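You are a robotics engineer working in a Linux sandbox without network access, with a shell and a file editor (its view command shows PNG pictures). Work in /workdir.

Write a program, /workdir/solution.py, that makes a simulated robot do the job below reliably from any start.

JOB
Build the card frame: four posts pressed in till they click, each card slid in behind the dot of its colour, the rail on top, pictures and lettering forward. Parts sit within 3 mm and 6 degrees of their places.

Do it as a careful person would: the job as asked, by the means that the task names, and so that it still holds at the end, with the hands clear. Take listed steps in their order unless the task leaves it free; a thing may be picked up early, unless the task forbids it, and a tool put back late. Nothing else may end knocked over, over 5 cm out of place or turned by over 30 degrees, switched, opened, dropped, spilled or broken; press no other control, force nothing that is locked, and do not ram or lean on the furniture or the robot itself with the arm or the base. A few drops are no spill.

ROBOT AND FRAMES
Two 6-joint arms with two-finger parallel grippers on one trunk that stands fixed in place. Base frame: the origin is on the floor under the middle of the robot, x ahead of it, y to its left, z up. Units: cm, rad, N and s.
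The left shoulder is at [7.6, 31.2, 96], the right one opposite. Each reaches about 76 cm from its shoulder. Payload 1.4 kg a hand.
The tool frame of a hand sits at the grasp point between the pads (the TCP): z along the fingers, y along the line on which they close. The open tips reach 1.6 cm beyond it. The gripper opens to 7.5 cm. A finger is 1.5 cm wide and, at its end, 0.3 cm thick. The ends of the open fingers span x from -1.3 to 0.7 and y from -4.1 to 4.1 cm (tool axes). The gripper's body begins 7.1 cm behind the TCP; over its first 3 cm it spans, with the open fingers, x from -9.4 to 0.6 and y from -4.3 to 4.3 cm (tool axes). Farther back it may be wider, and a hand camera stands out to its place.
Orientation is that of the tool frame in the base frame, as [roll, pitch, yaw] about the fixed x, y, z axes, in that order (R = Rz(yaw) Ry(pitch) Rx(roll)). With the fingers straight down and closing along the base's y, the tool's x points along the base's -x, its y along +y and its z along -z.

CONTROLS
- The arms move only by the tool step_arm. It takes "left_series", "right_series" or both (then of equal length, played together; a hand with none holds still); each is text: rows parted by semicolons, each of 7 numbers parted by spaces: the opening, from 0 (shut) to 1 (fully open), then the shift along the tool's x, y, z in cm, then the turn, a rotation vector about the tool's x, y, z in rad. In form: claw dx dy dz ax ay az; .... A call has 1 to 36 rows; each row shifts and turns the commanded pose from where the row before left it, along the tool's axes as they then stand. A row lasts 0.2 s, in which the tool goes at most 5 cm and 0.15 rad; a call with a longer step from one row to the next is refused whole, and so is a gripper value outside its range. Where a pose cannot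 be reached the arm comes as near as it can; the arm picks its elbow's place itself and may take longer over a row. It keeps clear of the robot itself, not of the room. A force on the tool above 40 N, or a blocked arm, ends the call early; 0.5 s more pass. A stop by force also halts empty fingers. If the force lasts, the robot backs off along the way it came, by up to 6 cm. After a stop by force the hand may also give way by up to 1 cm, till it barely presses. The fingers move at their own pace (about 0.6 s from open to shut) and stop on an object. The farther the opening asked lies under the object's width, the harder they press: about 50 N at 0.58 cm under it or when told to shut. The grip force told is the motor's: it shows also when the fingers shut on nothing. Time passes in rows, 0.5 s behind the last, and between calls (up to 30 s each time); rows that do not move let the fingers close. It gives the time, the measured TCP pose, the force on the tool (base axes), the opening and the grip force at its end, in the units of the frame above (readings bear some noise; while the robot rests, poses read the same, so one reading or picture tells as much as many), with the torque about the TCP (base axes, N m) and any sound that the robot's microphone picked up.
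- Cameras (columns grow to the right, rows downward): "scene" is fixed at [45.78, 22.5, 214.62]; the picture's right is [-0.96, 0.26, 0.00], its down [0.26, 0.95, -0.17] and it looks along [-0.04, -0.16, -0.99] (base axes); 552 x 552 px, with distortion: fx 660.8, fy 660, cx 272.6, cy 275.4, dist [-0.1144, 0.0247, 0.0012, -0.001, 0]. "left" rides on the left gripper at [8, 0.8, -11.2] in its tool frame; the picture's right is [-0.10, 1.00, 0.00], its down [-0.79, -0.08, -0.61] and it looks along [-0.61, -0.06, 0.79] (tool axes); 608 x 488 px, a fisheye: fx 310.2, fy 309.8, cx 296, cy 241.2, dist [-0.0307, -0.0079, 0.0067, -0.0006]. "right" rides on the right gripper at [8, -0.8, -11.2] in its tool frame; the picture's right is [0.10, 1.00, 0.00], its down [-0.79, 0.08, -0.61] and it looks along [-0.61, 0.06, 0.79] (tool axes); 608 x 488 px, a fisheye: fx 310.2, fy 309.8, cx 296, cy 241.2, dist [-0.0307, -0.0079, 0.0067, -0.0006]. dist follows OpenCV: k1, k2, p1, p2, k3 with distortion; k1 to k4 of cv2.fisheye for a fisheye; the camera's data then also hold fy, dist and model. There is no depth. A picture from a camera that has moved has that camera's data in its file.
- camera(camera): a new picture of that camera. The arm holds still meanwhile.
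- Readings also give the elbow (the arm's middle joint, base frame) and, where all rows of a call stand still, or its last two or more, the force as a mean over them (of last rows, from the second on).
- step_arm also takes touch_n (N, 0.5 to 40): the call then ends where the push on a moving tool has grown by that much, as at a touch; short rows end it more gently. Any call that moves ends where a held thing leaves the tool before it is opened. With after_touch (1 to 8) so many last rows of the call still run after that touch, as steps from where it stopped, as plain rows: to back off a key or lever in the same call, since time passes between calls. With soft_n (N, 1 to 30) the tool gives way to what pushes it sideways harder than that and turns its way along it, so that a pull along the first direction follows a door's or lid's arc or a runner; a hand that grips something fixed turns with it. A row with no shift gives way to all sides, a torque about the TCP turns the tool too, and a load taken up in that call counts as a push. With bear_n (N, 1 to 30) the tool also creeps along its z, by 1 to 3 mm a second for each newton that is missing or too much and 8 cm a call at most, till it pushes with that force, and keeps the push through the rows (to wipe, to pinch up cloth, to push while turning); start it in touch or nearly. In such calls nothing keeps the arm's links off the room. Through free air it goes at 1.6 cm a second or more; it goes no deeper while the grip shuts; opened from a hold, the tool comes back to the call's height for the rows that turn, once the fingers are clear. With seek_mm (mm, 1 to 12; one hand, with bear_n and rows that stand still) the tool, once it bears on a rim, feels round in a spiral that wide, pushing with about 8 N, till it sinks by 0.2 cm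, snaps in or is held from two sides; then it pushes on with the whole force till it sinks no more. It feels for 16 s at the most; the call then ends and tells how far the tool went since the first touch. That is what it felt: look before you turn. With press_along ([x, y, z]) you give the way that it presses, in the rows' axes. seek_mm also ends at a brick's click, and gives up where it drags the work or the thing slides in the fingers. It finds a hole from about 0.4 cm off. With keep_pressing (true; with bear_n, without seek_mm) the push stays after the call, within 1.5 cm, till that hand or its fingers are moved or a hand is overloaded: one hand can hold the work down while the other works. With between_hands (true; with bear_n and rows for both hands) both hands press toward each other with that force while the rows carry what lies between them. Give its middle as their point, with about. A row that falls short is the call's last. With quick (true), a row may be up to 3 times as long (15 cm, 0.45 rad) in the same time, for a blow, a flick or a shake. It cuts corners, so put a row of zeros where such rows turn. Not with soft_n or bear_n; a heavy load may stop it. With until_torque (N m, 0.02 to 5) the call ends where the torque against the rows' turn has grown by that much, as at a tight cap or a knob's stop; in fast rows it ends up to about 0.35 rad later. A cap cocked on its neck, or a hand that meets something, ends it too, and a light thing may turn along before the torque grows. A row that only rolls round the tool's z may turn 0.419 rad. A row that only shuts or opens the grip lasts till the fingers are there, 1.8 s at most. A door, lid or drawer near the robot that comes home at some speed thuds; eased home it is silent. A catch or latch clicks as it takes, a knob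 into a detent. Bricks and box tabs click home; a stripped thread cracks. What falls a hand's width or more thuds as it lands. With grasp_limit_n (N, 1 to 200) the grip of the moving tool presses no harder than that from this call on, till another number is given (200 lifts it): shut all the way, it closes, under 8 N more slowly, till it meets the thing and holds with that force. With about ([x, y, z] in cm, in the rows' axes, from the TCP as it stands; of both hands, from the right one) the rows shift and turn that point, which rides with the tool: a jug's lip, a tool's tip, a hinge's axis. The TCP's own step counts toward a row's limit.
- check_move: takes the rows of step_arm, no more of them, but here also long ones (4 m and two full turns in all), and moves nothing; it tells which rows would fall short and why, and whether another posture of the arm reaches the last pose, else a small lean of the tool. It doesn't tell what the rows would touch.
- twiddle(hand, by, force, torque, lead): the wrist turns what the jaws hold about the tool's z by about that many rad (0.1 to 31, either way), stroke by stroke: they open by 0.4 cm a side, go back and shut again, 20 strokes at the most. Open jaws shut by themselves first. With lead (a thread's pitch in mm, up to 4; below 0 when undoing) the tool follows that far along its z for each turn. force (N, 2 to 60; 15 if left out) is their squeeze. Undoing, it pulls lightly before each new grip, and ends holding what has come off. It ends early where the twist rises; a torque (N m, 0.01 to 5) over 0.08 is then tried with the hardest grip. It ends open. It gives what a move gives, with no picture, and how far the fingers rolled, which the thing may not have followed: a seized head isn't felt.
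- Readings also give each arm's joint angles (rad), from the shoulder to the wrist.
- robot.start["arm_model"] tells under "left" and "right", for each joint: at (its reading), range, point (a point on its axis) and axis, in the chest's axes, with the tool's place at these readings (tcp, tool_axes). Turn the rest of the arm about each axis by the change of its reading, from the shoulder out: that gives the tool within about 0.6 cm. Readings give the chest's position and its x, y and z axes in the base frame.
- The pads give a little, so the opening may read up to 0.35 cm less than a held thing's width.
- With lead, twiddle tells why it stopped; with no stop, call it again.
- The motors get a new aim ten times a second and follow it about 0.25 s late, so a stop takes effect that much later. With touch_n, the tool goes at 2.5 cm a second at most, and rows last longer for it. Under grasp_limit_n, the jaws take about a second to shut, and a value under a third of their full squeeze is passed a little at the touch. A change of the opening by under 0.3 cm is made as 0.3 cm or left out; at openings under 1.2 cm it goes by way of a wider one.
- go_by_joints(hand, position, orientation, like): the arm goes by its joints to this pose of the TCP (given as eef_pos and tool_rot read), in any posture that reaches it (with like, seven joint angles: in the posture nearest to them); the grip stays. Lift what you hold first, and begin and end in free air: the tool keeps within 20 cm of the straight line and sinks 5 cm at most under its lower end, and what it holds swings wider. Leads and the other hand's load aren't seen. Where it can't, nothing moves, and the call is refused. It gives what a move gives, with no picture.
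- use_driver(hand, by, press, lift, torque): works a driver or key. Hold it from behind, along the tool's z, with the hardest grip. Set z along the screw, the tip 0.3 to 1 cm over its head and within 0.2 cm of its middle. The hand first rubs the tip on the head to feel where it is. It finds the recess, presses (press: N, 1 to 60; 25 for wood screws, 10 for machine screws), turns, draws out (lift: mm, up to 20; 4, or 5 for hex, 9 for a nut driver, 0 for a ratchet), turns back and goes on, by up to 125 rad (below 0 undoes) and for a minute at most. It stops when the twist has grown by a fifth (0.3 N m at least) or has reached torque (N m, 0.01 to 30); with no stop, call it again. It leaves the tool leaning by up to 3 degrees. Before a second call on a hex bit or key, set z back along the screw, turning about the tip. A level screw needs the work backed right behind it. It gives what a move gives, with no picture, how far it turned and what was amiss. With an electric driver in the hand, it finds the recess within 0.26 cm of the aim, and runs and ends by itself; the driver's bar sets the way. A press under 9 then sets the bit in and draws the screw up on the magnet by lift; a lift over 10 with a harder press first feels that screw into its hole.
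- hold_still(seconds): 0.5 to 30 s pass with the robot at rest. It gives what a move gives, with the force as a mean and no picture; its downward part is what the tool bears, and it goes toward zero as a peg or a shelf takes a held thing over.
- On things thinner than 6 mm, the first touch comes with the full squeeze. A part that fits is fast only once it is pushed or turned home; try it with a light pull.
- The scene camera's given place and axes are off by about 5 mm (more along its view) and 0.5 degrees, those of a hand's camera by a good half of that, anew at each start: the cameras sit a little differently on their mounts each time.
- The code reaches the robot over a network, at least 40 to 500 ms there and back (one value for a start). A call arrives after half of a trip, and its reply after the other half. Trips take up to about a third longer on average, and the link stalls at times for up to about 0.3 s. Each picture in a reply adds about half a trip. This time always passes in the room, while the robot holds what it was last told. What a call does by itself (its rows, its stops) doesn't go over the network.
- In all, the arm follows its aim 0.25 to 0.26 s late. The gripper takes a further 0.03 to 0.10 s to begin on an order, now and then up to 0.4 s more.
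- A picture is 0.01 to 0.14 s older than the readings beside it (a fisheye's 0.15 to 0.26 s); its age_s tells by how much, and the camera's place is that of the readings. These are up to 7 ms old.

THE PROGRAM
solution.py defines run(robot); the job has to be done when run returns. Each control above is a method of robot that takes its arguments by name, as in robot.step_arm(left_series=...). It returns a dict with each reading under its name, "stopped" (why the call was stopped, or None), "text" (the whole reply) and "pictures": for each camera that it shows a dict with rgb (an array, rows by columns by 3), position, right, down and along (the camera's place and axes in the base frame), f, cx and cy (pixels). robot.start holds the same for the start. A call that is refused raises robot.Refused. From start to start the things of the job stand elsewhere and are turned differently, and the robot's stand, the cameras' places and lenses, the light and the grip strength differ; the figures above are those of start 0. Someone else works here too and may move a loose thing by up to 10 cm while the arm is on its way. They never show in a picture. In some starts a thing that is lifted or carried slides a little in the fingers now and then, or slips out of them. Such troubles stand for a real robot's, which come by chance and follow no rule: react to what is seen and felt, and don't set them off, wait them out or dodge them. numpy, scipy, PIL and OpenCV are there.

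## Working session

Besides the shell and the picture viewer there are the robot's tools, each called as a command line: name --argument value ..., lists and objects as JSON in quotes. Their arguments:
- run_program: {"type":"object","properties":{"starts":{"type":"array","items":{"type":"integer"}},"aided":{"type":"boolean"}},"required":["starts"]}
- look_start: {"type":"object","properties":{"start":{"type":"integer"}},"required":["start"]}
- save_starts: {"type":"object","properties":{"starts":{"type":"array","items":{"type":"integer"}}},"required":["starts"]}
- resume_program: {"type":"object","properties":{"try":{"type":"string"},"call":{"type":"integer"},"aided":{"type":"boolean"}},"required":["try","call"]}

Start 0 reads:
time_s: 0.0
left_eef_pos: [25.39, 47.11, 102.52]
left_tool_rot: [3.126, 0.002, -3.138]
left_ft_force: [0.2, 0.5, 0.5]
left_wrist_torque: [0.01, 0.01, 0.0]
left_grip_width: 7.5
left_grasp_force: 0.1
left_joint angles: [-0.618, 0.084, 0.0, 1.559, 1.489, 1.583, -0.614]
left_elbow: [9.41, 32.39, 122.28]
right_eef_pos: [31.22, -11.71, 97.23]
right_tool_rot: [3.126, 0.006, -3.137]
right_ft_force: [0.3, 0.2, 0.5]
right_wrist_torque: [0.03, 0.0, -0.05]
right_grip_width: 7.5
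right_grasp_force: 0.1
right_joint angles: [0.548, 0.279, 0.0, 1.534, 1.314, 1.56, 0.543]
right_elbow: [13.9, -25.2, 121.39]
chest position: [-0.0, -0.0, 95.99]
chest axes: [[1.0, 0.0, 0.0], [0.0, 1.0, 0.0], [0.0, 0.0, 1.0]]
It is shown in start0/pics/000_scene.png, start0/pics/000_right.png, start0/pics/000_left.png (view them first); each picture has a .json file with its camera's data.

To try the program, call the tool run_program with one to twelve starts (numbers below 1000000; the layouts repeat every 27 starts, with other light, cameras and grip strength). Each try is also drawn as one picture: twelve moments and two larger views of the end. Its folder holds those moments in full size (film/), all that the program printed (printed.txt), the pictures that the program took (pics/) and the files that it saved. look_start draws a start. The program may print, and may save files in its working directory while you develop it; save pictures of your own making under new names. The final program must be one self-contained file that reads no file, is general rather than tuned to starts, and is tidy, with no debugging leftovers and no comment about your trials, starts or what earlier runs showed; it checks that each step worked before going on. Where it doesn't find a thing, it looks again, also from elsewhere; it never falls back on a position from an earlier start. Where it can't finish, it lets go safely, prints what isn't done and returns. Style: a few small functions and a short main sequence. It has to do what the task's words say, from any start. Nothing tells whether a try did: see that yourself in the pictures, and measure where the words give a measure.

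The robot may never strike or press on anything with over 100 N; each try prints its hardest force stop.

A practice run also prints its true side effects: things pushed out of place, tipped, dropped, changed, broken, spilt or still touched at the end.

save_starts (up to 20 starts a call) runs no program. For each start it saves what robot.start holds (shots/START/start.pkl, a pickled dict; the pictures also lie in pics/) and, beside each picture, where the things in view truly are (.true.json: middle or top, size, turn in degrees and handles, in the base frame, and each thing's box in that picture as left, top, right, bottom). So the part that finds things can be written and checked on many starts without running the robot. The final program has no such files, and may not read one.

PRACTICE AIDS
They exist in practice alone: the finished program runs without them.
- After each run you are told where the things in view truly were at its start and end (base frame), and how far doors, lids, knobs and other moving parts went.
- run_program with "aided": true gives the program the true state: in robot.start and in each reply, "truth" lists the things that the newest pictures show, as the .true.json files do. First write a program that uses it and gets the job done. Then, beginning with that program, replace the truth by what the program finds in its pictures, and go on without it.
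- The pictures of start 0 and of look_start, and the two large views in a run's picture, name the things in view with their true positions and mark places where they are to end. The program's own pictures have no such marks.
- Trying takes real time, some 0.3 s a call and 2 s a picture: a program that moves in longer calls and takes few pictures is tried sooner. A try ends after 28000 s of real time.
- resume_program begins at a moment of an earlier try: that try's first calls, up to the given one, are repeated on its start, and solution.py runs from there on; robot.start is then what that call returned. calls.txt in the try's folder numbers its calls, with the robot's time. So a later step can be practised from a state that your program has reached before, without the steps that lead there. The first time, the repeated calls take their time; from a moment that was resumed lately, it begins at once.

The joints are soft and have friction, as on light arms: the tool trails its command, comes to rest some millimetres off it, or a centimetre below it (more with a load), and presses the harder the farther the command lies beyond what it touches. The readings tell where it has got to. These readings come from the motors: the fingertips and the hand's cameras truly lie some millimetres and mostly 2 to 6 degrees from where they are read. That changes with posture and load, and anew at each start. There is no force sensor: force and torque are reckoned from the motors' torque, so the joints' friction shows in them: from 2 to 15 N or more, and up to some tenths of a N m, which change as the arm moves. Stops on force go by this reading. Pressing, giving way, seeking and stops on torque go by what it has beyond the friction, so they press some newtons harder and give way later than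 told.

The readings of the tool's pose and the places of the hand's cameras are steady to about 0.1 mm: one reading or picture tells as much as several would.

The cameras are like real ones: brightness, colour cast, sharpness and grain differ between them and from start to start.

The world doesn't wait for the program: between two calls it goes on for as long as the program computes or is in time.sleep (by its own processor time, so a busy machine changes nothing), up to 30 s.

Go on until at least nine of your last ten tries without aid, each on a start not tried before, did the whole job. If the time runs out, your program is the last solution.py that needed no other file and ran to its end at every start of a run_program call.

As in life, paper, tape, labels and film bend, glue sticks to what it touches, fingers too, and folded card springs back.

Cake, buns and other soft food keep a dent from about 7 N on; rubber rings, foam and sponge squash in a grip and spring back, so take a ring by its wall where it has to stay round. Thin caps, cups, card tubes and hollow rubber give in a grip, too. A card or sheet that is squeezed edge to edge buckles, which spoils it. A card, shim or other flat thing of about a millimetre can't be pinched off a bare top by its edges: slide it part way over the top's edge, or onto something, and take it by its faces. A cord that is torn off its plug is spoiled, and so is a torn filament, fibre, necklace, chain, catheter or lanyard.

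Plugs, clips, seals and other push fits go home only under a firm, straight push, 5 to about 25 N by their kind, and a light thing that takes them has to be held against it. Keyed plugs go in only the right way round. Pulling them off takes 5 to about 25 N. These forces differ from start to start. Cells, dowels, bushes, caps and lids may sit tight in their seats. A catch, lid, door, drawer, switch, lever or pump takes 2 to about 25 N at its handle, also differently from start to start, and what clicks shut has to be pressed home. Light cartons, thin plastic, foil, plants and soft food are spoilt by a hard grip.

```bash
cd /workdir; ls -laR . | head -50; cat start0/pics/*.json; nproc; free -g; python3 -c "import cv2, scipy, numpy; print(cv2.__version__, scipy.__version__, numpy.__version__)"
```

```text
.:
total 16
drwxr-xr-x  4 agent agent 4096 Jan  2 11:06 .
drwxr-xr-x 22 root  root  4096 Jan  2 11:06 ..
drwxr-xr-x  2 agent agent 4096 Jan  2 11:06 pics
drwxr-xr-x  3 agent agent 4096 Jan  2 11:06 start0

./pics:
total 8
drwxr-xr-x 2 agent agent 4096 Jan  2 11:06 .
drwxr-xr-x 4 agent agent 4096 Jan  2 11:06 ..

./start0:
total 12
drwxr-xr-x 3 agent agent 4096 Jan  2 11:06 .
drwxr-xr-x 4 agent agent 4096 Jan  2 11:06 ..
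drwxr-xr-x 2 agent agent 4096 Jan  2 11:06 pics

./start0/pics:
total 1400
drwxr-xr-x 2 agent agent   4096 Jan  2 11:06 .
drwxr-xr-x 3 agent agent   4096 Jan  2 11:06 ..
-rw-r--r-- 1 agent agent    275 Jan  1  1970 000_left.json
-rw-r--r-- 1 agent agent 453806 Jan  1  1970 000_left.png
-rw-r--r-- 1 agent agent    274 Jan  1  1970 000_right.json
-rw-r--r-- 1 agent agent 431102 Jan  1  1970 000_right.png
-rw-r--r-- 1 agent agent    271 Jan  1  1970 000_scene.json
-rw-r--r-- 1 agent agent 520987 Jan  1  1970 000_scene.png
{"position": [17.35, 47.76, 113.63], "right": [0.0942, 0.9954, 0.0168], "down": [0.7859, -0.0847, 0.6126], "along": [0.6112, -0.0444, -0.7902], "f": 310.2, "cx": 296.0, "cy": 241.2, "fy": 309.8, "dist": [-0.0307, -0.0079, 0.0067, -0.0006], "model": "fisheye", "age_s": 0.239}{"position": [23.08, -12.73, 108.38], "right": [-0.1032, 0.9945, 0.016], "down": [0.7836, 0.0715, 0.6172], "along": [0.6127, 0.0762, -0.7866], "f": 310.2, "cx": 296.0, "cy": 241.2, "fy": 309.8, "dist": [-0.0307, -0.0079, 0.0067, -0.0006], "model": "fisheye", "age_s": 0.243}{"position": [45.78, 22.5, 214.62], "right": [-0.9646, 0.2638, 0.0], "down": [0.2601, 0.9511, -0.1666], "along": [-0.044, -0.1607, -0.986], "f": 660.8, "cx": 272.6, "cy": 275.4, "fy": 660.0, "dist": [-0.1144, 0.0247, 0.0012, -0.001, 0], "model": "radial", "age_s": 0.064}2
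               total        used        free      shared  buff/cache   available
Mem:               3           0           3           0           0           3
Swap:              0           0           0
4.12.0 1.16.1 2.3.5
```

View /workdir/start0/pics/000_scene.png

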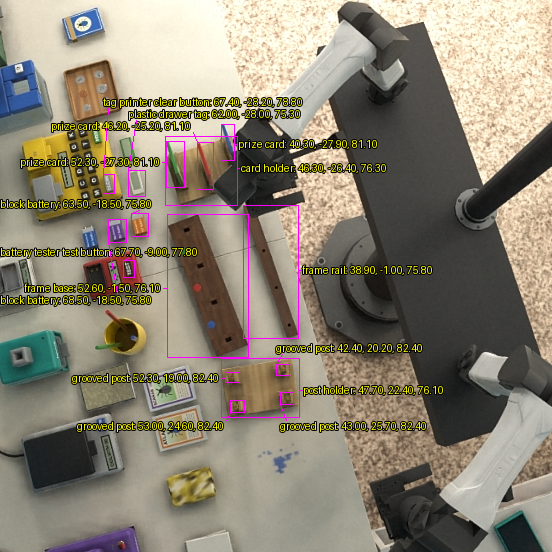

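View /workdir/start0/pics/000_right.png

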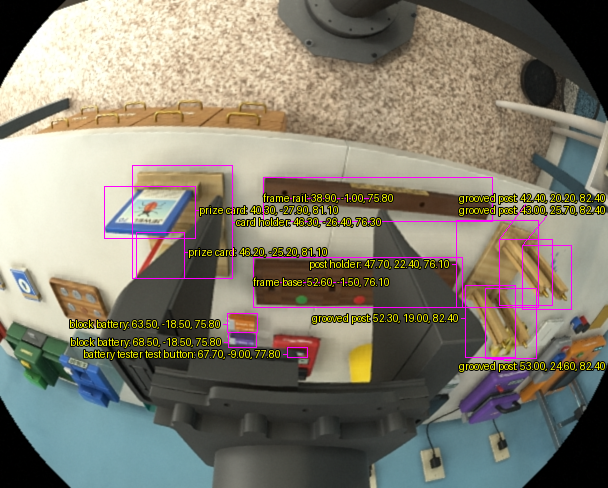

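View /workdir/start0/pics/000_left.png

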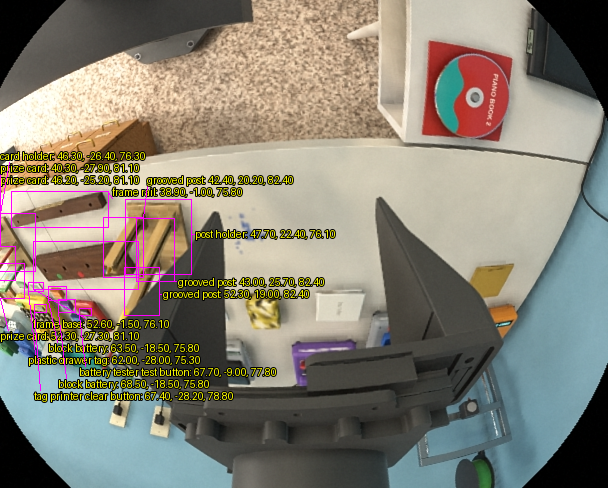

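save_starts --starts '[0,1,2,3,4,5,6,7,8,9,10,11,12,13,14,15,16,17,18,19]'

```text
shots/0: start.pkl, pics/000_scene.true.json, pics/000_right.true.json, pics/000_left.true.json
shots/1: start.pkl, pics/000_scene.true.json, pics/000_right.true.json, pics/000_left.true.json
shots/2: start.pkl, pics/000_scene.true.json, pics/000_right.true.json, pics/000_left.true.json
shots/3: start.pkl, pics/000_scene.true.json, pics/000_right.true.json, pics/000_left.true.json
shots/4: start.pkl, pics/000_scene.true.json, pics/000_right.true.json, pics/000_left.true.json
shots/5: start.pkl, pics/000_scene.true.json, pics/000_right.true.json, pics/000_left.true.json
shots/6: start.pkl, pics/000_scene.true.json, pics/000_right.true.json, pics/000_left.true.json
shots/7: start.pkl, pics/000_scene.true.json, pics/000_right.true.json, pics/000_left.true.json
shots/8: start.pkl, pics/000_scene.true.json, pics/000_right.true.json, pics/000_left.true.json
shots/9: start.pkl, pics/000_scene.true.json, pics/000_right.true.json, pics/000_left.true.json
shots/10: start.pkl, pics/000_scene.true.json, pics/000_right.true.json, pics/000_left.true.json
shots/11: start.pkl, pics/000_scene.true.json, pics/000_right.true.json, pics/000_left.true.json
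shots/12: start.pkl, pics/000_scene.true.json, pics/000_right.true.json, pics/000_left.true.json
shots/13: start.pkl, pics/000_scene.true.json, pics/000_right.true.json, pics/000_left.true.json
shots/14: start.pkl, pics/000_scene.true.json, pics/000_right.true.json, pics/000_left.true.json
shots/15: start.pkl, pics/000_scene.true.json, pics/000_right.true.json, pics/000_left.true.json
shots/16: start.pkl, pics/000_scene.true.json, pics/000_right.true.json, pics/000_left.true.json
shots/17: start.pkl, pics/000_scene.true.json, pics/000_right.true.json, pics/000_left.true.json
shots/18: start.pkl, pics/000_scene.true.json, pics/000_right.true.json, pics/000_left.true.json
shots/19: start.pkl, pics/000_scene.true.json, pics/000_right.true.json, pics/000_left.true.json
```

look_start --start 1

```text
time_s: 0.0
left_eef_pos: [22.42, 50.69, 96.94]
left_tool_rot: [3.127, -0.002, -3.138]
left_ft_force: [0.8, 0.4, -0.4]
left_wrist_torque: [-0.01, 0.01, 0.0]
left_grip_width: 7.5
left_grasp_force: 0.0
left_joint angles: [-0.777, 0.075, 0.0, 1.791, 1.267, 1.583, -0.773]
left_elbow: [8.78, 32.8, 122.31]
right_eef_pos: [29.37, -41.48, 96.91]
right_tool_rot: [-3.131, -0.002, 3.138]
right_ft_force: [-0.2, -0.6, 0.5]
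right_wrist_torque: [-0.01, 0.03, 0.03]
right_grip_width: 7.5
right_grasp_force: 0.0
right_joint angles: [-0.387, 0.106, 0.0, 1.756, 1.276, 1.58, -0.384]
right_elbow: [10.49, -31.78, 122.19]
chest position: [0.0, 0.01, 96.0]
chest axes: [[1.0, 0.0, 0.0], [0.0, 1.0, 0.0], [0.0, 0.0, 1.0]]
pictures: runs/002_start1/pics/000_scene.png, runs/002_start1/pics/000_right.png, runs/002_start1/pics/000_left.png
```

```bash
cd /workdir; ls shots/0 shots/0/pics; python3 -c "
import json
d=json.load(open('shots/0/pics/000_scene.true.json'))
print(type(d))
for t in (d if isinstance(d,list) else d.items()): print(t)
"; python3 -c "
import pickle
d=pickle.load(open('shots/0/start.pkl','rb'))
for k,v in d.items():
    if k!='pictures': print(k, v)
"
```

```text
shots/0:
pics
start.pkl

shots/0/pics:
000_left.json
000_left.png
000_left.true.json
000_right.json
000_right.png
000_right.true.json
000_scene.json
000_scene.png
000_scene.true.json
<class 'dict'>
('time_s', 0.0)
('things', [{'name': 'frame base', 'centre': [52.6, -1.5, 76.1], 'size': [30.0, 7.0, 2.2], 'yaw': 96.0, 'tilt': 0, 'foot_top_z': [75.0, 77.2], 'box': [167, 214, 248, 357]}, {'name': 'prize card', 'centre': [52.3, -27.3, 81.1], 'size': [7.4, 0.7, 10.2], 'yaw': -87.0, 'tilt': 0, 'foot_top_z': [76.0, 86.2], 'box': [166, 141, 184, 187]}, {'name': 'prize card', 'centre': [46.2, -25.2, 81.1], 'size': [7.4, 0.7, 10.2], 'yaw': -87.0, 'tilt': 0, 'foot_top_z': [76.0, 86.2], 'box': [197, 142, 213, 189]}, {'name': 'prize card', 'centre': [40.3, -27.9, 81.1], 'size': [7.4, 0.7, 10.2], 'yaw': -87.0, 'tilt': 0, 'foot_top_z': [76.0, 86.2], 'box': [221, 124, 234, 160]}, {'name': 'frame rail', 'centre': [38.9, -1.0, 75.8], 'size': [30.0, 2.4, 1.7], 'yaw': -87.0, 'tilt': 0, 'foot_top_z': [75.0, 76.7], 'box': [243, 205, 298, 338]}, {'name':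 'grooved post', 'centre': [43.0, 25.7, 82.4], 'size': [1.7, 2.0, 12.7], 'yaw': -97.0, 'tilt': 0, 'foot_top_z': [76.1, 88.8], 'box': [280, 392, 293, 404]}, {'name': 'grooved post', 'centre': [53.0, 24.6, 82.4], 'size': [1.7, 2.0, 12.7], 'yaw': -97.0, 'tilt': 0, 'foot_top_z': [76.1, 88.8], 'box': [230, 400, 244, 412]}, {'name': 'grooved post', 'centre': [42.4, 20.2, 82.4], 'size': [1.7, 2.0, 12.7], 'yaw': -97.0, 'tilt': 0, 'foot_top_z': [76.1, 88.8], 'box': [276, 364, 289, 375]}, {'name': 'grooved post', 'centre': [52.3, 19.0, 82.4], 'size': [1.7, 2.0, 12.7], 'yaw': -97.0, 'tilt': 0, 'foot_top_z': [76.1, 88.8], 'box': [225, 372, 239, 382]}, {'name': 'card holder', 'centre': [46.3, -26.4, 76.3], 'size': [11.6, 15.6, 2.6], 'yaw': -87.0, 'tilt': 0, 'foot_top_z': [75.0, 77.6], 'box': [165, 136, 237, 205]}, {'name': 'block battery', 'centre': [63.5, -18.5, 75.8], 'size': [4.8, 2.6, 1.7], 'yaw': -90.0, 'tilt': 0, 'foot_top_z': [75.0, 76.7], 'box': [131, 213, 148, 236]}, {'name': 'plastic drawer tag', 'centre': [62.0, -28.0, 75.3], 'size': [5.6, 2.6, 0.6], 'yaw': -90.0, 'tilt': 0, 'foot_top_z': [75.0, 75.6], 'box': [128, 170, 145, 196]}, {'name': 'battery tester test button', 'centre': [67.7, -9.0, 77.8], 'handles': [[67.7, -9.0, 78.2]], 'moves': 'slides', 'axis': [0.0, 0.0, -1.0], 'now': -0.0, 'shut_open': [0.0, 0.3], 'box': [123, 260, 134, 277]}, {'name': 'post holder', 'centre': [47.7, 22.4, 76.1], 'size': [10.0, 15.0, 2.2], 'yaw': -97.0, 'tilt': 0, 'foot_top_z': [75.0, 77.2], 'box': [221, 358, 299, 417]}, {'name': 'block battery', 'centre': [68.5, -18.5, 75.8], 'size': [4.8, 2.6, 1.7], 'yaw': -90.0, 'tilt': 0, 'foot_top_z': [75.0, 76.7], 'box': [108, 219, 126, 242]}, {'name': 'tag printer clear button', 'centre': [67.4, -28.2, 78.8], 'handles': [[67.4, -28.2, 79.2]], 'moves':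 'slides', 'axis': [0.0, 0.0, -1.0], 'now': -0.0, 'shut_open': [0.0, 0.3], 'box': [103, 174, 114, 193]}])
stopped None
text time_s: 0.0
left_eef_pos: [25.39, 47.11, 102.52]
left_tool_rot: [3.126, 0.002, -3.138]
left_ft_force: [0.2, 0.5, 0.5]
left_wrist_torque: [0.01, 0.01, 0.0]
left_grip_width: 7.5
left_grasp_force: 0.1
left_joint angles: [-0.618, 0.084, 0.0, 1.559, 1.489, 1.583, -0.614]
left_elbow: [9.41, 32.39, 122.28]
right_eef_pos: [31.22, -11.71, 97.23]
right_tool_rot: [3.126, 0.006, -3.137]
right_ft_force: [0.3, 0.2, 0.5]
right_wrist_torque: [0.03, 0.0, -0.05]
right_grip_width: 7.5
right_grasp_force: 0.1
right_joint angles: [0.548, 0.279, 0.0, 1.534, 1.314, 1.56, 0.543]
right_elbow: [13.9, -25.2, 121.39]
chest position: [-0.0, -0.0, 95.99]
chest axes: [[1.0, 0.0, 0.0], [0.0, 1.0, 0.0], [0.0, 0.0, 1.0]]
time_s 0.0
left_eef_pos [25.39, 47.11, 102.52]
left_tool_rot [3.126, 0.002, -3.138]
left_ft_force [0.2, 0.5, 0.5]
left_wrist_torque [0.01, 0.01, 0.0]
left_grip_width 7.5
left_grasp_force 0.1
left_joint angles [-0.618, 0.084, 0.0, 1.559, 1.489, 1.583, -0.614]
left_elbow [9.41, 32.39, 122.28]
right_eef_pos [31.22, -11.71, 97.23]
right_tool_rot [3.126, 0.006, -3.137]
right_ft_force [0.3, 0.2, 0.5]
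right_wrist_torque [0.03, 0.0, -0.05]
right_grip_width 7.5
right_grasp_force 0.1
right_joint angles [0.548, 0.279, 0.0, 1.534, 1.314, 1.56, 0.543]
right_elbow [13.9, -25.2, 121.39]
chest position [-0.0, -0.0, 95.99]
chest axes [[1.0, 0.0, 0.0], [0.0, 1.0, 0.0], [0.0, 0.0, 1.0]]
arm_model {'left': {'at': [-0.61732, 0.08343, 0.0, 1.55788, 1.48929, 1.58266, -0.61366], 'range': [[-2.58309, 3.01942], [-1.53589, 2.05949], [0.0, 0.0], [0.03491, 3.05433], [-1.53589, 1.53589], [0.03491, 3.10669], [-2.05949, 2.05949]], 'point': [[6.0, 30.0, -4.09], [7.63, 31.16, 0.0], [7.63, 31.16, 0.0], [9.43, 32.43, 26.31], [29.7, 46.82, 30.57], [32.99, 49.16, 23.21], [29.77, 46.93, 19.64]], 'axis': [[0.0, 0.0, -1.0], [-0.5788, 0.8154, 0.0], [0.0, 0.0, 0.0], [-0.5788, 0.8154, 0.0], [-0.5788, 0.8154, 0.0], [0.8154, 0.5788, 0.011], [-0.0021, -0.016, 0.9999]], 'slides': [False, False, False, False, False, False, False], 'tcp': [25.4, 47.12, 6.53], 'tool_axes': [[-1.0, -0.0037, -0.0022], [-0.0038, 0.9999, 0.016], [0.0021, 0.016, -0.9999]]}, 'right': {'at': [0.54873, 0.27978, 0.0, 1.53432, 1.31511, 1.55998, 0.54297], 'range': [[-2.58309, 3.01942], [-1.53589, 2.05949], [0.0, 0.0], [0.03491, 3.05433], [-1.53589, 1.53589], [0.03491, 3.10669], [-2.05949, 2.05949]], 'point': [[6.0, -30.0, -4.09], [7.71, -28.95, 0.0], [7.71, -28.95, 0.0], [13.93, -25.15, 25.37], [35.45, -12.0, 25.29], [38.9, -9.89, 17.94], [35.54, -11.89, 14.36]], 'axis': [[0.0, 0.0, 1.0], [-0.5216, 0.8532, 0.0], [0.0, 0.0, 0.0], [-0.5216, 0.8532, 0.0], [-0.5216, 0.8532, 0.0], [-0.8531, -0.5215, -0.0124], [0.0049, 0.0157, -0.9999]], 'slides': [False, False, False, False, False, False, False], 'tcp': [31.21, -11.71, 1.24], 'tool_axes': [[-1.0, -0.0058, -0.005], [-0.0059, 0.9999, 0.0157], [0.0049, 0.0157, -0.9999]]}}
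```

View /workdir/runs/002_start1/pics/000_scene.png

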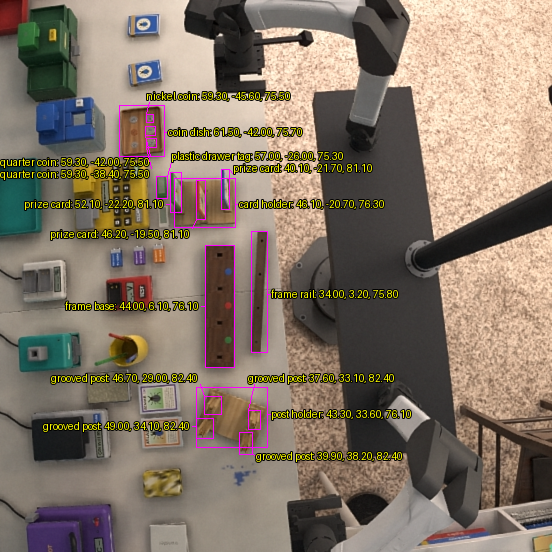

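save_starts --starts '[20,21,22,23,24,25,26]'

```text
shots/20: start.pkl, pics/000_scene.true.json, pics/000_right.true.json, pics/000_left.true.json
shots/21: start.pkl, pics/000_scene.true.json, pics/000_right.true.json, pics/000_left.true.json
shots/22: start.pkl, pics/000_scene.true.json, pics/000_right.true.json, pics/000_left.true.json
shots/23: start.pkl, pics/000_scene.true.json, pics/000_right.true.json, pics/000_left.true.json
shots/24: start.pkl, pics/000_scene.true.json, pics/000_right.true.json, pics/000_left.true.json
shots/25: start.pkl, pics/000_scene.true.json, pics/000_right.true.json, pics/000_left.true.json
shots/26: start.pkl, pics/000_scene.true.json, pics/000_right.true.json, pics/000_left.true.json
```

```bash
cd /workdir; cat > tab.py <<'E'
import json,pickle
for s in range(27):
    T={}
    seen=set()
    for c in ['scene','left','right']:
        d=json.load(open(f'shots/{s}/pics/000_{c}.true.json'))
        for t in d['things']:
            k=(t['name'],tuple(t['centre']))
            if k in seen: continue
            seen.add(k)
            T.setdefault(t['name'],[]).append(t)
    st=pickle.load(open(f'shots/{s}/start.pkl','rb'))
    print('==',s, st['left_eef_pos'], st['right_eef_pos'], st['pictures']['scene']['position'], st['chest position'])
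    for n in ['frame base','frame rail','post holder','card holder','grooved post','prize card']:
        ts=T.get(n,[])
        print('  ',n, [(t['centre'],t['yaw']) for t in ts], ts[0]['size'] if ts else None, ts[0]['foot_top_z'] if ts else None)
    print('   other', [n for n in T if n not in ['frame base','frame rail','post holder','card holder','grooved post','prize card']])
E
python3 tab.py
```

```text
== 0 [25.39, 47.11, 102.52] [31.22, -11.71, 97.23] [ 45.78  22.5  214.62] [-0.0, -0.0, 95.99]
   frame base [([52.6, -1.5, 76.1], 96.0)] [30.0, 7.0, 2.2] [75.0, 77.2]
   frame rail [([38.9, -1.0, 75.8], -87.0)] [30.0, 2.4, 1.7] [75.0, 76.7]
   post holder [([47.7, 22.4, 76.1], -97.0)] [10.0, 15.0, 2.2] [75.0, 77.2]
   card holder [([46.3, -26.4, 76.3], -87.0)] [11.6, 15.6, 2.6] [75.0, 77.6]
   grooved post [([43.0, 25.7, 82.4], -97.0), ([53.0, 24.6, 82.4], -97.0), ([42.4, 20.2, 82.4], -97.0), ([52.3, 19.0, 82.4], -97.0)] [1.7, 2.0, 12.7] [76.1, 88.8]
   prize card [([52.3, -27.3, 81.1], -87.0), ([46.2, -25.2, 81.1], -87.0), ([40.3, -27.9, 81.1], -87.0)] [7.4, 0.7, 10.2] [76.0, 86.2]
   other ['block battery', 'plastic drawer tag', 'battery tester test button', 'tag printer clear button']
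== 1 [22.42, 50.69, 96.94] [29.37, -41.48, 96.91] [ 31.24  11.29 185.16] [0.0, 0.01, 96.0]
   frame base [([44.0, 6.1, 76.1], -95.0)] [30.0, 7.0, 2.2] [75.0, 77.2]
   frame rail [([34.0, 3.2, 75.8], -98.0)] [30.0, 2.4, 1.7] [75.0, 76.7]
   post holder [([43.3, 33.6, 76.1], -115.0)] [10.0, 15.0, 2.2] [75.0, 77.2]
   card holder [([46.1, -20.7, 76.3], -93.0)] [11.6, 15.6, 2.6] [75.0, 77.6]
   grooved post [([39.9, 38.2, 82.4], -115.0), ([49.0, 34.1, 82.4], -115.0), ([37.6, 33.1, 82.4], -115.0), ([46.7, 29.0, 82.4], -115.0)] [1.7, 2.0, 12.7] [76.1, 88.8]
   prize card [([52.1, -22.2, 81.1], -93.0), ([46.2, -19.5, 81.1], -93.0), ([40.1, -21.7, 81.1], -93.0)] [7.4, 0.7, 10.2] [76.0, 86.2]
   other ['quarter coin', 'nickel coin', 'plastic drawer tag', 'coin dish']
== 2 [22.15, 50.9, 97.03] [27.16, -2.02, 97.13] [ 60.23   8.76 173.9 ] [0.0, -0.01, 95.99]
   frame base [([46.5, 6.4, 76.1], -87.0)] [30.0, 7.0, 2.2] [75.0, 77.2]
   frame rail [([34.1, 6.9, 75.8], -82.0)] [30.0, 2.4, 1.7] [75.0, 76.7]
   post holder [([42.2, 31.8, 76.1], -103.0)] [10.0, 15.0, 2.2] [75.0, 77.2]
   card holder [([40.7, -19.4, 76.3], -103.0)] [11.6, 15.6, 2.6] [75.0, 77.6]
   grooved post [([38.0, 35.7, 82.4], -103.0), ([47.7, 33.4, 82.4], -103.0), ([36.7, 30.2, 82.4], -103.0), ([46.4, 28.0, 82.4], -103.0)] [1.7, 2.0, 12.7] [76.1, 88.8]
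   prize card [([46.2, -21.9, 81.1], -103.0), ([41.0, -18.2, 81.1], -103.0), ([34.6, -19.2, 81.1], -103.0)] [7.4, 0.7, 10.2] [76.0, 86.2]
   other ['block battery', 'plastic drawer tag', 'battery tester test button', 'tag printer clear button']
== 3 [21.46, 51.58, 97.01] [29.65, -40.44, 96.9] [ 19.95  -6.65 184.11] [-0.01, 0.01, 96.01]
   frame base [([50.0, 7.1, 76.1], -95.0)] [30.0, 7.0, 2.2] [75.0, 77.2]
   frame rail [([38.7, 8.4, 75.8], -85.0)] [30.0, 2.4, 1.7] [75.0, 76.7]
   post holder [([45.2, 34.7, 76.1], -83.0)] [10.0, 15.0, 2.2] [75.0, 77.2]
   card holder [([51.0, -16.0, 76.3], -93.0)] [11.6, 15.6, 2.6] [75.0, 77.6]
   grooved post [([39.9, 36.9, 82.4], -83.0), ([49.8, 38.1, 82.4], -83.0), ([40.6, 31.3, 82.4], -83.0), ([50.5, 32.5, 82.4], -83.0)] [1.7, 2.0, 12.7] [76.1, 88.8]
   prize card [([56.9, -17.6, 81.1], -93.0), ([51.0, -14.8, 81.1], -93.0), ([44.9, -16.8, 81.1], -93.0)] [7.4, 0.7, 10.2] [76.0, 86.2]
   other ['quarter coin', 'nickel coin', 'plastic drawer tag', 'coin dish']
== 4 [29.9, 14.83, 97.07] [26.65, -45.62, 101.32] [ 32.6   24.73 209.09] [-0.01, 0.0, 96.01]
   frame base [([46.3, -3.1, 76.1], -91.0)] [30.0, 7.0, 2.2] [75.0, 77.2]
   frame rail [([33.4, -2.2, 75.8], -97.0)] [30.0, 2.4, 1.7] [75.0, 76.7]
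   post holder [([39.7, 22.5, 76.1], -99.0)] [10.0, 15.0, 2.2] [75.0, 77.2]
   card holder [([43.6, -30.7, 76.3], -103.0)] [11.6, 15.6, 2.6] [75.0, 77.6]
   grooved post [([35.2, 26.1, 82.4], -99.0), ([45.1, 24.6, 82.4], -99.0), ([34.3, 20.5, 82.4], -99.0), ([44.2, 19.0, 82.4], -99.0)] [1.7, 2.0, 12.7] [76.1, 88.8]
   prize card [([49.1, -33.3, 81.1], -103.0), ([43.8, -29.6, 81.1], -103.0), ([37.5, -30.5, 81.1], -103.0)] [7.4, 0.7, 10.2] [76.0, 86.2]
   other ['colored pencil', 'cased trading card', 'plastic drawer tag']
== 5 [25.58, 46.85, 102.28] [30.67, -13.05, 97.07] [ 51.84  -4.8  178.38] [-0.01, 0.01, 96.0]
   frame base [([52.2, -3.5, 76.1], -98.0)] [30.0, 7.0, 2.2] [75.0, 77.2]
   frame rail [([36.8, -3.8, 75.8], -92.0)] [30.0, 2.4, 1.7] [75.0, 76.7]
   post holder [([47.7, 23.3, 76.1], -78.0)] [10.0, 15.0, 2.2] [75.0, 77.2]
   card holder [([44.6, -28.1, 76.3], -83.0)] [11.6, 15.6, 2.6] [75.0, 77.6]
   grooved post [([42.2, 25.0, 82.4], -78.0), ([52.0, 27.1, 82.4], -78.0), ([43.3, 19.5, 82.4], -78.0), ([53.1, 21.6, 82.4], -78.0)] [1.7, 2.0, 12.7] [76.1, 88.8]
   prize card [([50.7, -28.6, 81.1], -83.0), ([44.4, -26.9, 81.1], -83.0), ([38.8, -30.0, 81.1], -83.0)] [7.4, 0.7, 10.2] [76.0, 86.2]
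   other ['block battery', 'plastic drawer tag', 'battery tester test button', 'tag printer clear button']
== 6 [26.22, 46.21, 102.53] [30.5, -13.15, 97.05] [ 38.66  -3.43 183.36] [-0.02, 0.0, 96.01]
   frame base [([52.5, -2.4, 76.1], -93.0)] [30.0, 7.0, 2.2] [75.0, 77.2]
   frame rail [([37.7, -6.5, 75.8], -89.0)] [30.0, 2.4, 1.7] [75.0, 76.7]
   post holder [([46.4, 21.2, 76.1], -100.0)] [10.0, 15.0, 2.2] [75.0, 77.2]
   card holder [([48.0, -30.8, 76.3], -97.0)] [11.6, 15.6, 2.6] [75.0, 77.6]
   grooved post [([42.0, 24.9, 82.4], -100.0), ([51.8, 23.1, 82.4], -100.0), ([41.0, 19.4, 82.4], -100.0), ([50.8, 17.6, 82.4], -100.0)] [1.7, 2.0, 12.7] [76.1, 88.8]
   prize card [([53.8, -32.7, 81.1], -97.0), ([48.2, -29.6, 81.1], -97.0), ([41.9, -31.3, 81.1], -97.0)] [7.4, 0.7, 10.2] [76.0, 86.2]
   other ['block battery', 'plastic drawer tag', 'battery tester test button', 'tag printer clear button']
== 7 [29.53, 41.62, 101.32] [33.72, -20.37, 97.09] [ 18.47  -9.43 216.75] [0.01, 0.01, 96.01]
   frame base [([41.9, -14.2, 76.1], -81.0)] [30.0, 7.0, 2.2] [75.0, 77.2]
   frame rail [([30.3, -11.1, 75.8], -97.0)] [30.0, 2.4, 1.7] [75.0, 76.7]
   post holder [] None None
   card holder [([36.8, -38.7, 76.3], -80.0)] [11.6, 15.6, 2.6] [75.0, 77.6]
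   grooved post [([36.4, 13.5, 82.4], -89.0), ([46.4, 13.6, 82.4], -89.0), ([36.5, 7.9, 82.4], -89.0), ([46.5, 8.0, 82.4], -89.0)] [1.7, 2.0, 12.7] [76.1, 88.8]
   prize card [([42.9, -38.9, 81.1], -80.0), ([36.6, -37.6, 81.1], -80.0), ([31.1, -41.0, 81.1], -80.0)] [7.4, 0.7, 10.2] [76.0, 86.2]
   other ['block battery', 'battery tester test button', 'colored pencil', 'plastic drawer tag']
== 8 [31.91, 23.05, 99.62] [25.57, -8.96, 101.86] [ 62.5    5.42 206.91] [-0.01, 0.01, 96.0]
   frame base [([45.5, 1.0, 76.1], -92.0)] [30.0, 7.0, 2.2] [75.0, 77.2]
   frame rail [([34.4, 4.1, 75.8], -96.0)] [30.0, 2.4, 1.7] [75.0, 76.7]
   post holder [([42.5, 28.8, 76.1], -69.0)] [10.0, 15.0, 2.2] [75.0, 77.2]
   card holder [([44.7, -23.1, 76.3], -101.0)] [11.6, 15.6, 2.6] [75.0, 77.6]
   grooved post [([36.8, 29.7, 82.4], -69.0), ([46.2, 33.2, 82.4], -69.0), ([38.8, 24.4, 82.4], -69.0), ([48.2, 28.0, 82.4], -69.0)] [1.7, 2.0, 12.7] [76.1, 88.8]
   prize card [([50.4, -25.5, 81.1], -101.0), ([45.0, -22.0, 81.1], -101.0), ([38.6, -23.1, 81.1], -101.0)] [7.4, 0.7, 10.2] [76.0, 86.2]
   other ['colored pencil', 'cased trading card']
== 9 [25.86, 47.22, 97.01] [31.26, -11.34, 97.06] [ 44.93  27.16 179.24] [0.0, -0.0, 96.0]
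   frame base [([56.4, -2.5, 76.1], -85.0)] [30.0, 7.0, 2.2] [75.0, 77.2]
   frame rail [([45.7, -3.1, 75.8], -102.0)] [30.0, 2.4, 1.7] [75.0, 76.7]
   post holder [([48.6, 22.0, 76.1], -95.0)] [10.0, 15.0, 2.2] [75.0, 77.2]
   card holder [([54.0, -26.8, 76.3], -85.0)] [11.6, 15.6, 2.6] [75.0, 77.6]
   grooved post [([43.9, 25.3, 82.4], -95.0), ([53.9, 24.4, 82.4], -95.0), ([43.4, 19.7, 82.4], -95.0), ([53.3, 18.8, 82.4], -95.0)] [1.7, 2.0, 12.7] [76.1, 88.8]
   prize card [([60.1, -27.5, 81.1], -85.0), ([53.9, -25.6, 81.1], -85.0), ([48.1, -28.5, 81.1], -85.0)] [7.4, 0.7, 10.2] [76.0, 86.2]
   other ['block battery']
== 10 [32.79, 28.05, 102.59] [29.9, -39.75, 96.76] [ 34.99 -20.16 179.98] [0.01, -0.0, 95.99]
   frame base [([47.6, 8.6, 76.1], -92.0)] [30.0, 7.0, 2.2] [75.0, 77.2]
   frame rail [([39.5, 9.9, 75.8], -94.0)] [30.0, 2.4, 1.7] [75.0, 76.7]
   post holder [([42.0, 35.2, 76.1], -77.0)] [10.0, 15.0, 2.2] [75.0, 77.2]
   card holder [([40.7, -20.0, 76.3], -82.0)] [11.6, 15.6, 2.6] [75.0, 77.6]
   grooved post [([36.5, 36.8, 82.4], -77.0), ([46.2, 39.1, 82.4], -77.0), ([37.8, 31.3, 82.4], -77.0), ([47.5, 33.6, 82.4], -77.0)] [1.7, 2.0, 12.7] [76.1, 88.8]
   prize card [([46.8, -20.4, 81.1], -82.0), ([40.5, -18.8, 81.1], -82.0), ([34.9, -22.0, 81.1], -82.0)] [7.4, 0.7, 10.2] [76.0, 86.2]
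   other ['quarter coin', 'nickel coin', 'plastic drawer tag', 'colored pencil']
== 11 [28.73, 42.57, 96.79] [23.37, -50.03, 99.17] [ 16.94 -31.76 179.26] [-0.0, 0.0, 96.01]
   frame base [([49.0, -14.8, 76.1], -93.0)] [30.0, 7.0, 2.2] [75.0, 77.2]
   frame rail [([41.0, -12.2, 75.8], -93.0)] [30.0, 2.4, 1.7] [75.0, 76.7]
   post holder [([43.8, 13.5, 76.1], -64.0)] [10.0, 15.0, 2.2] [75.0, 77.2]
   card holder [([42.1, -39.4, 76.3], -96.0)] [11.6, 15.6, 2.6] [75.0, 77.6]
   grooved post [([38.1, 13.8, 82.4], -64.0), ([47.1, 18.1, 82.4], -64.0), ([40.5, 8.8, 82.4], -64.0), ([49.5, 13.1, 82.4], -64.0)] [1.7, 2.0, 12.7] [76.1, 88.8]
   prize card [([48.0, -41.2, 81.1], -96.0), ([42.2, -38.2, 81.1], -96.0), ([36.0, -39.9, 81.1], -96.0)] [7.4, 0.7, 10.2] [76.0, 86.2]
   other ['transfer coaster', 'plastic drawer tag', 'sponge', 'paint mixer run button']
== 12 [29.94, 14.63, 97.18] [26.36, -8.14, 102.23] [ 47.85  23.2  171.4 ] [0.03, -0.0, 96.01]
   frame base [([50.8, 0.5, 76.1], 96.0)] [30.0, 7.0, 2.2] [75.0, 77.2]
   frame rail [([39.1, -1.1, 75.8], -82.0)] [30.0, 2.4, 1.7] [75.0, 76.7]
   post holder [([44.9, 29.7, 76.1], -101.0)] [10.0, 15.0, 2.2] [75.0, 77.2]
   card holder [([47.4, -24.7, 76.3], -86.0)] [11.6, 15.6, 2.6] [75.0, 77.6]
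   grooved post [([40.5, 33.4, 82.4], -101.0), ([50.3, 31.5, 82.4], -101.0), ([39.4, 27.9, 82.4], -101.0), ([49.2, 26.0, 82.4], -101.0)] [1.7, 2.0, 12.7] [76.1, 88.8]
   prize card [([53.5, -25.6, 81.1], -86.0), ([47.3, -23.5, 81.1], -86.0), ([41.5, -26.3, 81.1], -86.0)] [7.4, 0.7, 10.2] [76.0, 86.2]
   other ['colored pencil', 'cased trading card']
== 13 [28.14, 43.69, 99.78] [34.5, -19.5, 97.11] [ 25.74  -8.23 220.63] [0.02, -0.0, 95.98]
   frame base [([47.6, -8.4, 76.1], -91.0)] [30.0, 7.0, 2.2] [75.0, 77.2]
   frame rail [([33.2, -9.3, 75.8], -96.0)] [30.0, 2.4, 1.7] [75.0, 76.7]
   post holder [] None None
   card holder [([43.8, -37.4, 76.3], -97.0)] [11.6, 15.6, 2.6] [75.0, 77.6]
   grooved post [([35.5, 19.7, 82.4], -98.0), ([45.4, 18.3, 82.4], -98.0), ([34.7, 14.2, 82.4], -98.0), ([44.6, 12.8, 82.4], -98.0)] [1.7, 2.0, 12.7] [76.1, 88.8]
   prize card [([49.5, -39.4, 81.1], -97.0), ([43.9, -36.2, 81.1], -97.0), ([37.7, -37.8, 81.1], -97.0)] [7.4, 0.7, 10.2] [76.0, 86.2]
   other ['block battery', 'plastic drawer tag', 'battery tester test button', 'tag printer clear button', 'tag printer m button']
== 14 [24.36, 48.54, 96.98] [28.01, -44.04, 99.25] [ 15.23 -25.8  179.1 ] [-0.0, 0.0, 96.0]
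   frame base [([52.5, 1.1, 76.1], -103.0)] [30.0, 7.0, 2.2] [75.0, 77.2]
   frame rail [([40.9, -0.1, 75.8], -87.0)] [30.0, 2.4, 1.7] [75.0, 76.7]
   post holder [([47.5, 29.2, 76.1], -109.0)] [10.0, 15.0, 2.2] [75.0, 77.2]
   card holder [([47.3, -26.3, 76.3], -87.0)] [11.6, 15.6, 2.6] [75.0, 77.6]
   grooved post [([43.7, 33.5, 82.4], -109.0), ([53.1, 30.2, 82.4], -109.0), ([41.9, 28.2, 82.4], -109.0), ([51.3, 24.9, 82.4], -109.0)] [1.7, 2.0, 12.7] [76.1, 88.8]
   prize card [([53.3, -27.3, 81.1], -87.0), ([47.2, -25.1, 81.1], -87.0), ([41.3, -27.8, 81.1], -87.0)] [7.4, 0.7, 10.2] [76.0, 86.2]
   other ['quarter coin', 'plastic drawer tag', 'nickel coin']
== 15 [25.24, 9.87, 100.47] [31.37, -11.43, 97.14] [ 50.08  -2.01 173.46] [0.0, 0.01, 95.99]
   frame base [([52.7, -3.9, 76.1], -80.0)] [30.0, 7.0, 2.2] [75.0, 77.2]
   frame rail [([39.8, -1.5, 75.8], -82.0)] [30.0, 2.4, 1.7] [75.0, 76.7]
   post holder [([45.6, 24.6, 76.1], -112.0)] [10.0, 15.0, 2.2] [75.0, 77.2]
   card holder [([47.0, -30.4, 76.3], -65.0)] [11.6, 15.6, 2.6] [75.0, 77.6]
   grooved post [([42.0, 29.1, 82.4], -112.0), ([51.3, 25.3, 82.4], -112.0), ([39.9, 23.9, 82.4], -112.0), ([49.1, 20.1, 82.4], -112.0)] [1.7, 2.0, 12.7] [76.1, 88.8]
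   prize card [([52.9, -28.9, 81.1], -65.0), ([46.5, -29.3, 81.1], -65.0), ([42.0, -34.0, 81.1], -65.0)] [7.4, 0.7, 10.2] [76.0, 86.2]
   other ['block battery', 'plastic drawer tag', 'battery tester test button', 'tag printer clear button']
== 16 [23.94, 49.19, 97.11] [32.09, -9.3, 97.19] [ 36.16  -0.59 181.87] [0.0, -0.01, 95.99]
   frame base [([51.9, 2.5, 76.1], 104.0)] [30.0, 7.0, 2.2] [75.0, 77.2]
   frame rail [([38.6, -0.7, 75.8], -83.0)] [30.0, 2.4, 1.7] [75.0, 76.7]
   post holder [([49.0, 28.9, 76.1], -72.0)] [10.0, 15.0, 2.2] [75.0, 77.2]
   card holder [([49.7, -25.6, 76.3], -86.0)] [11.6, 15.6, 2.6] [75.0, 77.6]
   grooved post [([43.4, 30.0, 82.4], -72.0), ([52.8, 33.1, 82.4], -72.0), ([45.1, 24.7, 82.4], -72.0), ([54.6, 27.8, 82.4], -72.0)] [1.7, 2.0, 12.7] [76.1, 88.8]
   prize card [([55.8, -26.4, 81.1], -86.0), ([49.7, -24.4, 81.1], -86.0), ([43.8, -27.2, 81.1], -86.0)] [7.4, 0.7, 10.2] [76.0, 86.2]
   other ['block battery', 'plastic drawer tag', 'battery tester test button', 'tag printer clear button']
== 17 [31.36, 10.99, 97.19] [34.19, -19.55, 97.06] [ 60.78  12.68 204.83] [-0.0, -0.0, 96.0]
   frame base [([49.3, -9.8, 76.1], -90.0)] [30.0, 7.0, 2.2] [75.0, 77.2]
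   frame rail [([37.9, -3.3, 75.8], -78.0)] [30.0, 2.4, 1.7] [75.0, 76.7]
   post holder [([38.0, 19.5, 76.1], -89.0)] [10.0, 15.0, 2.2] [75.0, 77.2]
   card holder [([42.0, -33.5, 76.3], -88.0)] [11.6, 15.6, 2.6] [75.0, 77.6]
   grooved post [([32.9, 22.2, 82.4], -89.0), ([42.9, 22.4, 82.4], -89.0), ([33.0, 16.6, 82.4], -89.0), ([43.0, 16.8, 82.4], -89.0)] [1.7, 2.0, 12.7] [76.1, 88.8]
   prize card [([48.0, -34.5, 81.1], -88.0), ([42.0, -32.3, 81.1], -88.0), ([36.0, -34.9, 81.1], -88.0)] [7.4, 0.7, 10.2] [76.0, 86.2]
   other ['block battery', 'plastic drawer tag', 'battery tester test button', 'tag printer clear button']
== 18 [24.52, 48.96, 99.7] [25.99, -8.05, 100.06] [ 47.92  28.78 178.97] [-0.01, 0.01, 96.0]
   frame base [([44.9, 0.8, 76.1], -96.0)] [30.0, 7.0, 2.2] [75.0, 77.2]
   frame rail [([35.0, -0.5, 75.8], -88.0)] [30.0, 2.4, 1.7] [75.0, 76.7]
   post holder [([45.4, 27.5, 76.1], -81.0)] [10.0, 15.0, 2.2] [75.0, 77.2]
   card holder [([44.8, -25.9, 76.3], -94.0)] [11.6, 15.6, 2.6] [75.0, 77.6]
   grooved post [([40.0, 29.4, 82.4], -81.0), ([49.9, 31.0, 82.4], -81.0), ([40.9, 23.9, 82.4], -81.0), ([50.8, 25.5, 82.4], -81.0)] [1.7, 2.0, 12.7] [76.1, 88.8]
   prize card [([50.7, -27.4, 81.1], -94.0), ([44.9, -24.7, 81.1], -94.0), ([38.7, -26.7, 81.1], -94.0)] [7.4, 0.7, 10.2] [76.0, 86.2]
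   other ['block battery', 'plastic drawer tag', 'battery tester test button', 'sponge', 'transfer coaster']
== 19 [25.6, 47.5, 97.11] [31.1, -11.79, 97.18] [ 49.98  27.35 179.74] [0.02, 0.01, 96.0]
   frame base [([51.3, -4.3, 76.1], -91.0)] [30.0, 7.0, 2.2] [75.0, 77.2]
   frame rail [([43.4, 0.5, 75.8], -96.0)] [30.0, 2.4, 1.7] [75.0, 76.7]
   post holder [([49.7, 25.3, 76.1], -92.0)] [10.0, 15.0, 2.2] [75.0, 77.2]
   card holder [([48.6, -30.3, 76.3], -89.0)] [11.6, 15.6, 2.6] [75.0, 77.6]
   grooved post [([44.8, 28.2, 82.4], -92.0), ([54.8, 27.9, 82.4], -92.0), ([44.7, 22.6, 82.4], -92.0), ([54.6, 22.3, 82.4], -92.0)] [1.7, 2.0, 12.7] [76.1, 88.8]
   prize card [([54.6, -31.4, 81.1], -89.0), ([48.5, -29.1, 81.1], -89.0), ([42.6, -31.6, 81.1], -89.0)] [7.4, 0.7, 10.2] [76.0, 86.2]
   other ['block battery', 'plastic drawer tag', 'battery tester test button', 'tag printer clear button']
== 20 [27.54, 44.38, 98.85] [34.1, -19.88, 97.17] [ 43.15 -20.61 177.54] [0.01, 0.0, 96.02]
   frame base [([47.3, -8.9, 76.1], 73.0)] [30.0, 7.0, 2.2] [75.0, 77.2]
   frame rail [([34.1, -7.3, 75.8], -93.0)] [30.0, 2.4, 1.7] [75.0, 76.7]
   post holder [] None None
   card holder [([42.3, -33.8, 76.3], -74.0)] [11.6, 15.6, 2.6] [75.0, 77.6]
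   grooved post [([34.3, 17.8, 82.4], -77.0), ([44.1, 20.0, 82.4], -77.0), ([35.6, 12.3, 82.4], -77.0), ([45.3, 14.6, 82.4], -77.0)] [1.7, 2.0, 12.7] [76.1, 88.8]
   prize card [([48.4, -33.3, 81.1], -74.0), ([42.0, -32.6, 81.1], -74.0), ([36.8, -36.5, 81.1], -74.0)] [7.4, 0.7, 10.2] [76.0, 86.2]
   other ['block battery', 'plastic drawer tag', 'battery tester test button', 'tag printer clear button', 'tag printer m button']
== 21 [26.21, 7.1, 97.14] [36.36, -25.97, 97.07] [ 59.26  -8.23 207.41] [0.01, 0.01, 96.01]
   frame base [([40.9, -13.8, 76.1], -94.0)] [30.0, 7.0, 2.2] [75.0, 77.2]
   frame rail [([29.7, -12.8, 75.8], -95.0)] [30.0, 2.4, 1.7] [75.0, 76.7]
   post holder [([35.7, 14.3, 76.1], -88.0)] [10.0, 15.0, 2.2] [75.0, 77.2]
   card holder [([39.7, -38.5, 76.3], -103.0)] [11.6, 15.6, 2.6] [75.0, 77.6]
   grooved post [([30.7, 16.9, 82.4], -88.0), ([40.6, 17.2, 82.4], -88.0), ([30.8, 11.3, 82.4], -88.0), ([40.8, 11.6, 82.4], -88.0)] [1.7, 2.0, 12.7] [76.1, 88.8]
   prize card [([45.2, -41.0, 81.1], -103.0), ([39.9, -37.3, 81.1], -103.0), ([33.5, -38.3, 81.1], -103.0)] [7.4, 0.7, 10.2] [76.0, 86.2]
   other ['block battery', 'plastic drawer tag', 'battery tester test button', 'tag printer clear button']
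== 22 [30.63, 12.85, 97.12] [30.3, -13.68, 97.06] [ 46.66  15.7  207.34] [-0.02, -0.01, 96.0]
   frame base [([49.0, -2.7, 76.1], -92.0)] [30.0, 7.0, 2.2] [75.0, 77.2]
   frame rail [([36.1, 0.0, 75.8], -95.0)] [30.0, 2.4, 1.7] [75.0, 76.7]
   post holder [([38.0, 23.3, 76.1], -91.0)] [10.0, 15.0, 2.2] [75.0, 77.2]
   card holder [([43.6, -31.7, 76.3], -83.0)] [11.6, 15.6, 2.6] [75.0, 77.6]
   grooved post [([33.1, 26.2, 82.4], -91.0), ([43.1, 26.0, 82.4], -91.0), ([33.0, 20.6, 82.4], -91.0), ([43.0, 20.4, 82.4], -91.0)] [1.7, 2.0, 12.7] [76.1, 88.8]
   prize card [([49.7, -32.1, 81.1], -83.0), ([43.4, -30.5, 81.1], -83.0), ([37.7, -33.6, 81.1], -83.0)] [7.4, 0.7, 10.2] [76.0, 86.2]
   other ['block battery', 'colored pencil', 'plastic drawer tag', 'cased trading card', 'battery tester test button']
== 23 [24.26, 49.09, 97.01] [31.45, -11.13, 97.13] [ 54.99 -18.58 177.12] [0.01, 0.0, 95.99]
   frame base [([58.9, 1.7, 76.1], -102.0)] [30.0, 7.0, 2.2] [75.0, 77.2]
   frame rail [([47.3, 4.9, 75.8], -97.0)] [30.0, 2.4, 1.7] [75.0, 76.7]
   post holder [([49.6, 27.2, 76.1], -86.0)] [10.0, 15.0, 2.2] [75.0, 77.2]
   card holder [([51.6, -24.7, 76.3], -93.0)] [11.6, 15.6, 2.6] [75.0, 77.6]
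   grooved post [([44.4, 29.6, 82.4], -86.0), ([54.3, 30.3, 82.4], -86.0), ([44.8, 24.0, 82.4], -86.0), ([54.7, 24.8, 82.4], -86.0)] [1.7, 2.0, 12.7] [76.1, 88.8]
   prize card [([57.5, -26.3, 81.1], -93.0), ([51.6, -23.5, 81.1], -93.0), ([45.5, -25.6, 81.1], -93.0)] [7.4, 0.7, 10.2] [76.0, 86.2]
   other ['block battery', 'plastic drawer tag']
== 24 [29.03, 42.34, 96.8] [32.78, -21.86, 96.91] [ 28.04 -12.01 220.15] [-0.0, 0.0, 95.99]
   frame base [([42.9, -13.5, 76.1], -102.0)] [30.0, 7.0, 2.2] [75.0, 77.2]
   frame rail [([30.0, -9.4, 75.8], -81.0)] [30.0, 2.4, 1.7] [75.0, 76.7]
   post holder [] None None
   card holder [([40.0, -39.1, 76.3], -93.0)] [11.6, 15.6, 2.6] [75.0, 77.6]
   grooved post [([33.8, 15.6, 82.4], -84.0), ([43.7, 16.7, 82.4], -84.0), ([34.4, 10.1, 82.4], -84.0), ([44.3, 11.1, 82.4], -84.0)] [1.7, 2.0, 12.7] [76.1, 88.8]
   prize card [([45.9, -40.6, 81.1], -93.0), ([40.0, -37.9, 81.1], -93.0), ([33.9, -40.0, 81.1], -93.0)] [7.4, 0.7, 10.2] [76.0, 86.2]
   other ['block battery', 'battery tester test button', 'plastic drawer tag', 'tag printer clear button', 'transfer coaster']
== 25 [25.86, 46.87, 97.11] [31.64, -10.84, 97.18] [ 44.28  -0.94 181.01] [-0.0, -0.01, 96.0]
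   frame base [([52.3, -1.4, 76.1], 104.0)] [30.0, 7.0, 2.2] [75.0, 77.2]
   frame rail [([39.5, -1.8, 75.8], -99.0)] [30.0, 2.4, 1.7] [75.0, 76.7]
   post holder [([47.2, 22.1, 76.1], -100.0)] [10.0, 15.0, 2.2] [75.0, 77.2]
   card holder [([45.6, -31.5, 76.3], -79.0)] [11.6, 15.6, 2.6] [75.0, 77.6]
   grooved post [([42.7, 25.8, 82.4], -100.0), ([52.6, 24.0, 82.4], -100.0), ([41.8, 20.3, 82.4], -100.0), ([51.6, 18.5, 82.4], -100.0)] [1.7, 2.0, 12.7] [76.1, 88.8]
   prize card [([51.7, -31.5, 81.1], -79.0), ([45.3, -30.3, 81.1], -79.0), ([39.9, -33.8, 81.1], -79.0)] [7.4, 0.7, 10.2] [76.0, 86.2]
   other ['block battery', 'battery tester test button', 'plastic drawer tag', 'colored pencil']
== 26 [28.03, 44.12, 101.67] [29.99, -14.48, 97.1] [ 56.19  25.39 177.88] [0.0, -0.01, 95.98]
   frame base [([53.3, -9.5, 76.1], -75.0)] [30.0, 7.0, 2.2] [75.0, 77.2]
   frame rail [([38.1, -10.6, 75.8], -93.0)] [30.0, 2.4, 1.7] [75.0, 76.7]
   post holder [([48.1, 19.4, 76.1], -118.0)] [10.0, 15.0, 2.2] [75.0, 77.2]
   card holder [([48.8, -36.3, 76.3], -81.0)] [11.6, 15.6, 2.6] [75.0, 77.6]
   grooved post [([45.0, 24.2, 82.4], -118.0), ([53.8, 19.5, 82.4], -118.0), ([42.4, 19.2, 82.4], -118.0), ([51.2, 14.6, 82.4], -118.0)] [1.7, 2.0, 12.7] [76.1, 88.8]
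   prize card [([54.9, -36.5, 81.1], -81.0), ([48.6, -35.2, 81.1], -81.0), ([43.1, -38.5, 81.1], -81.0)] [7.4, 0.7, 10.2] [76.0, 86.2]
   other ['block battery', 'battery tester test button', 'plastic drawer tag', 'colored pencil']
```

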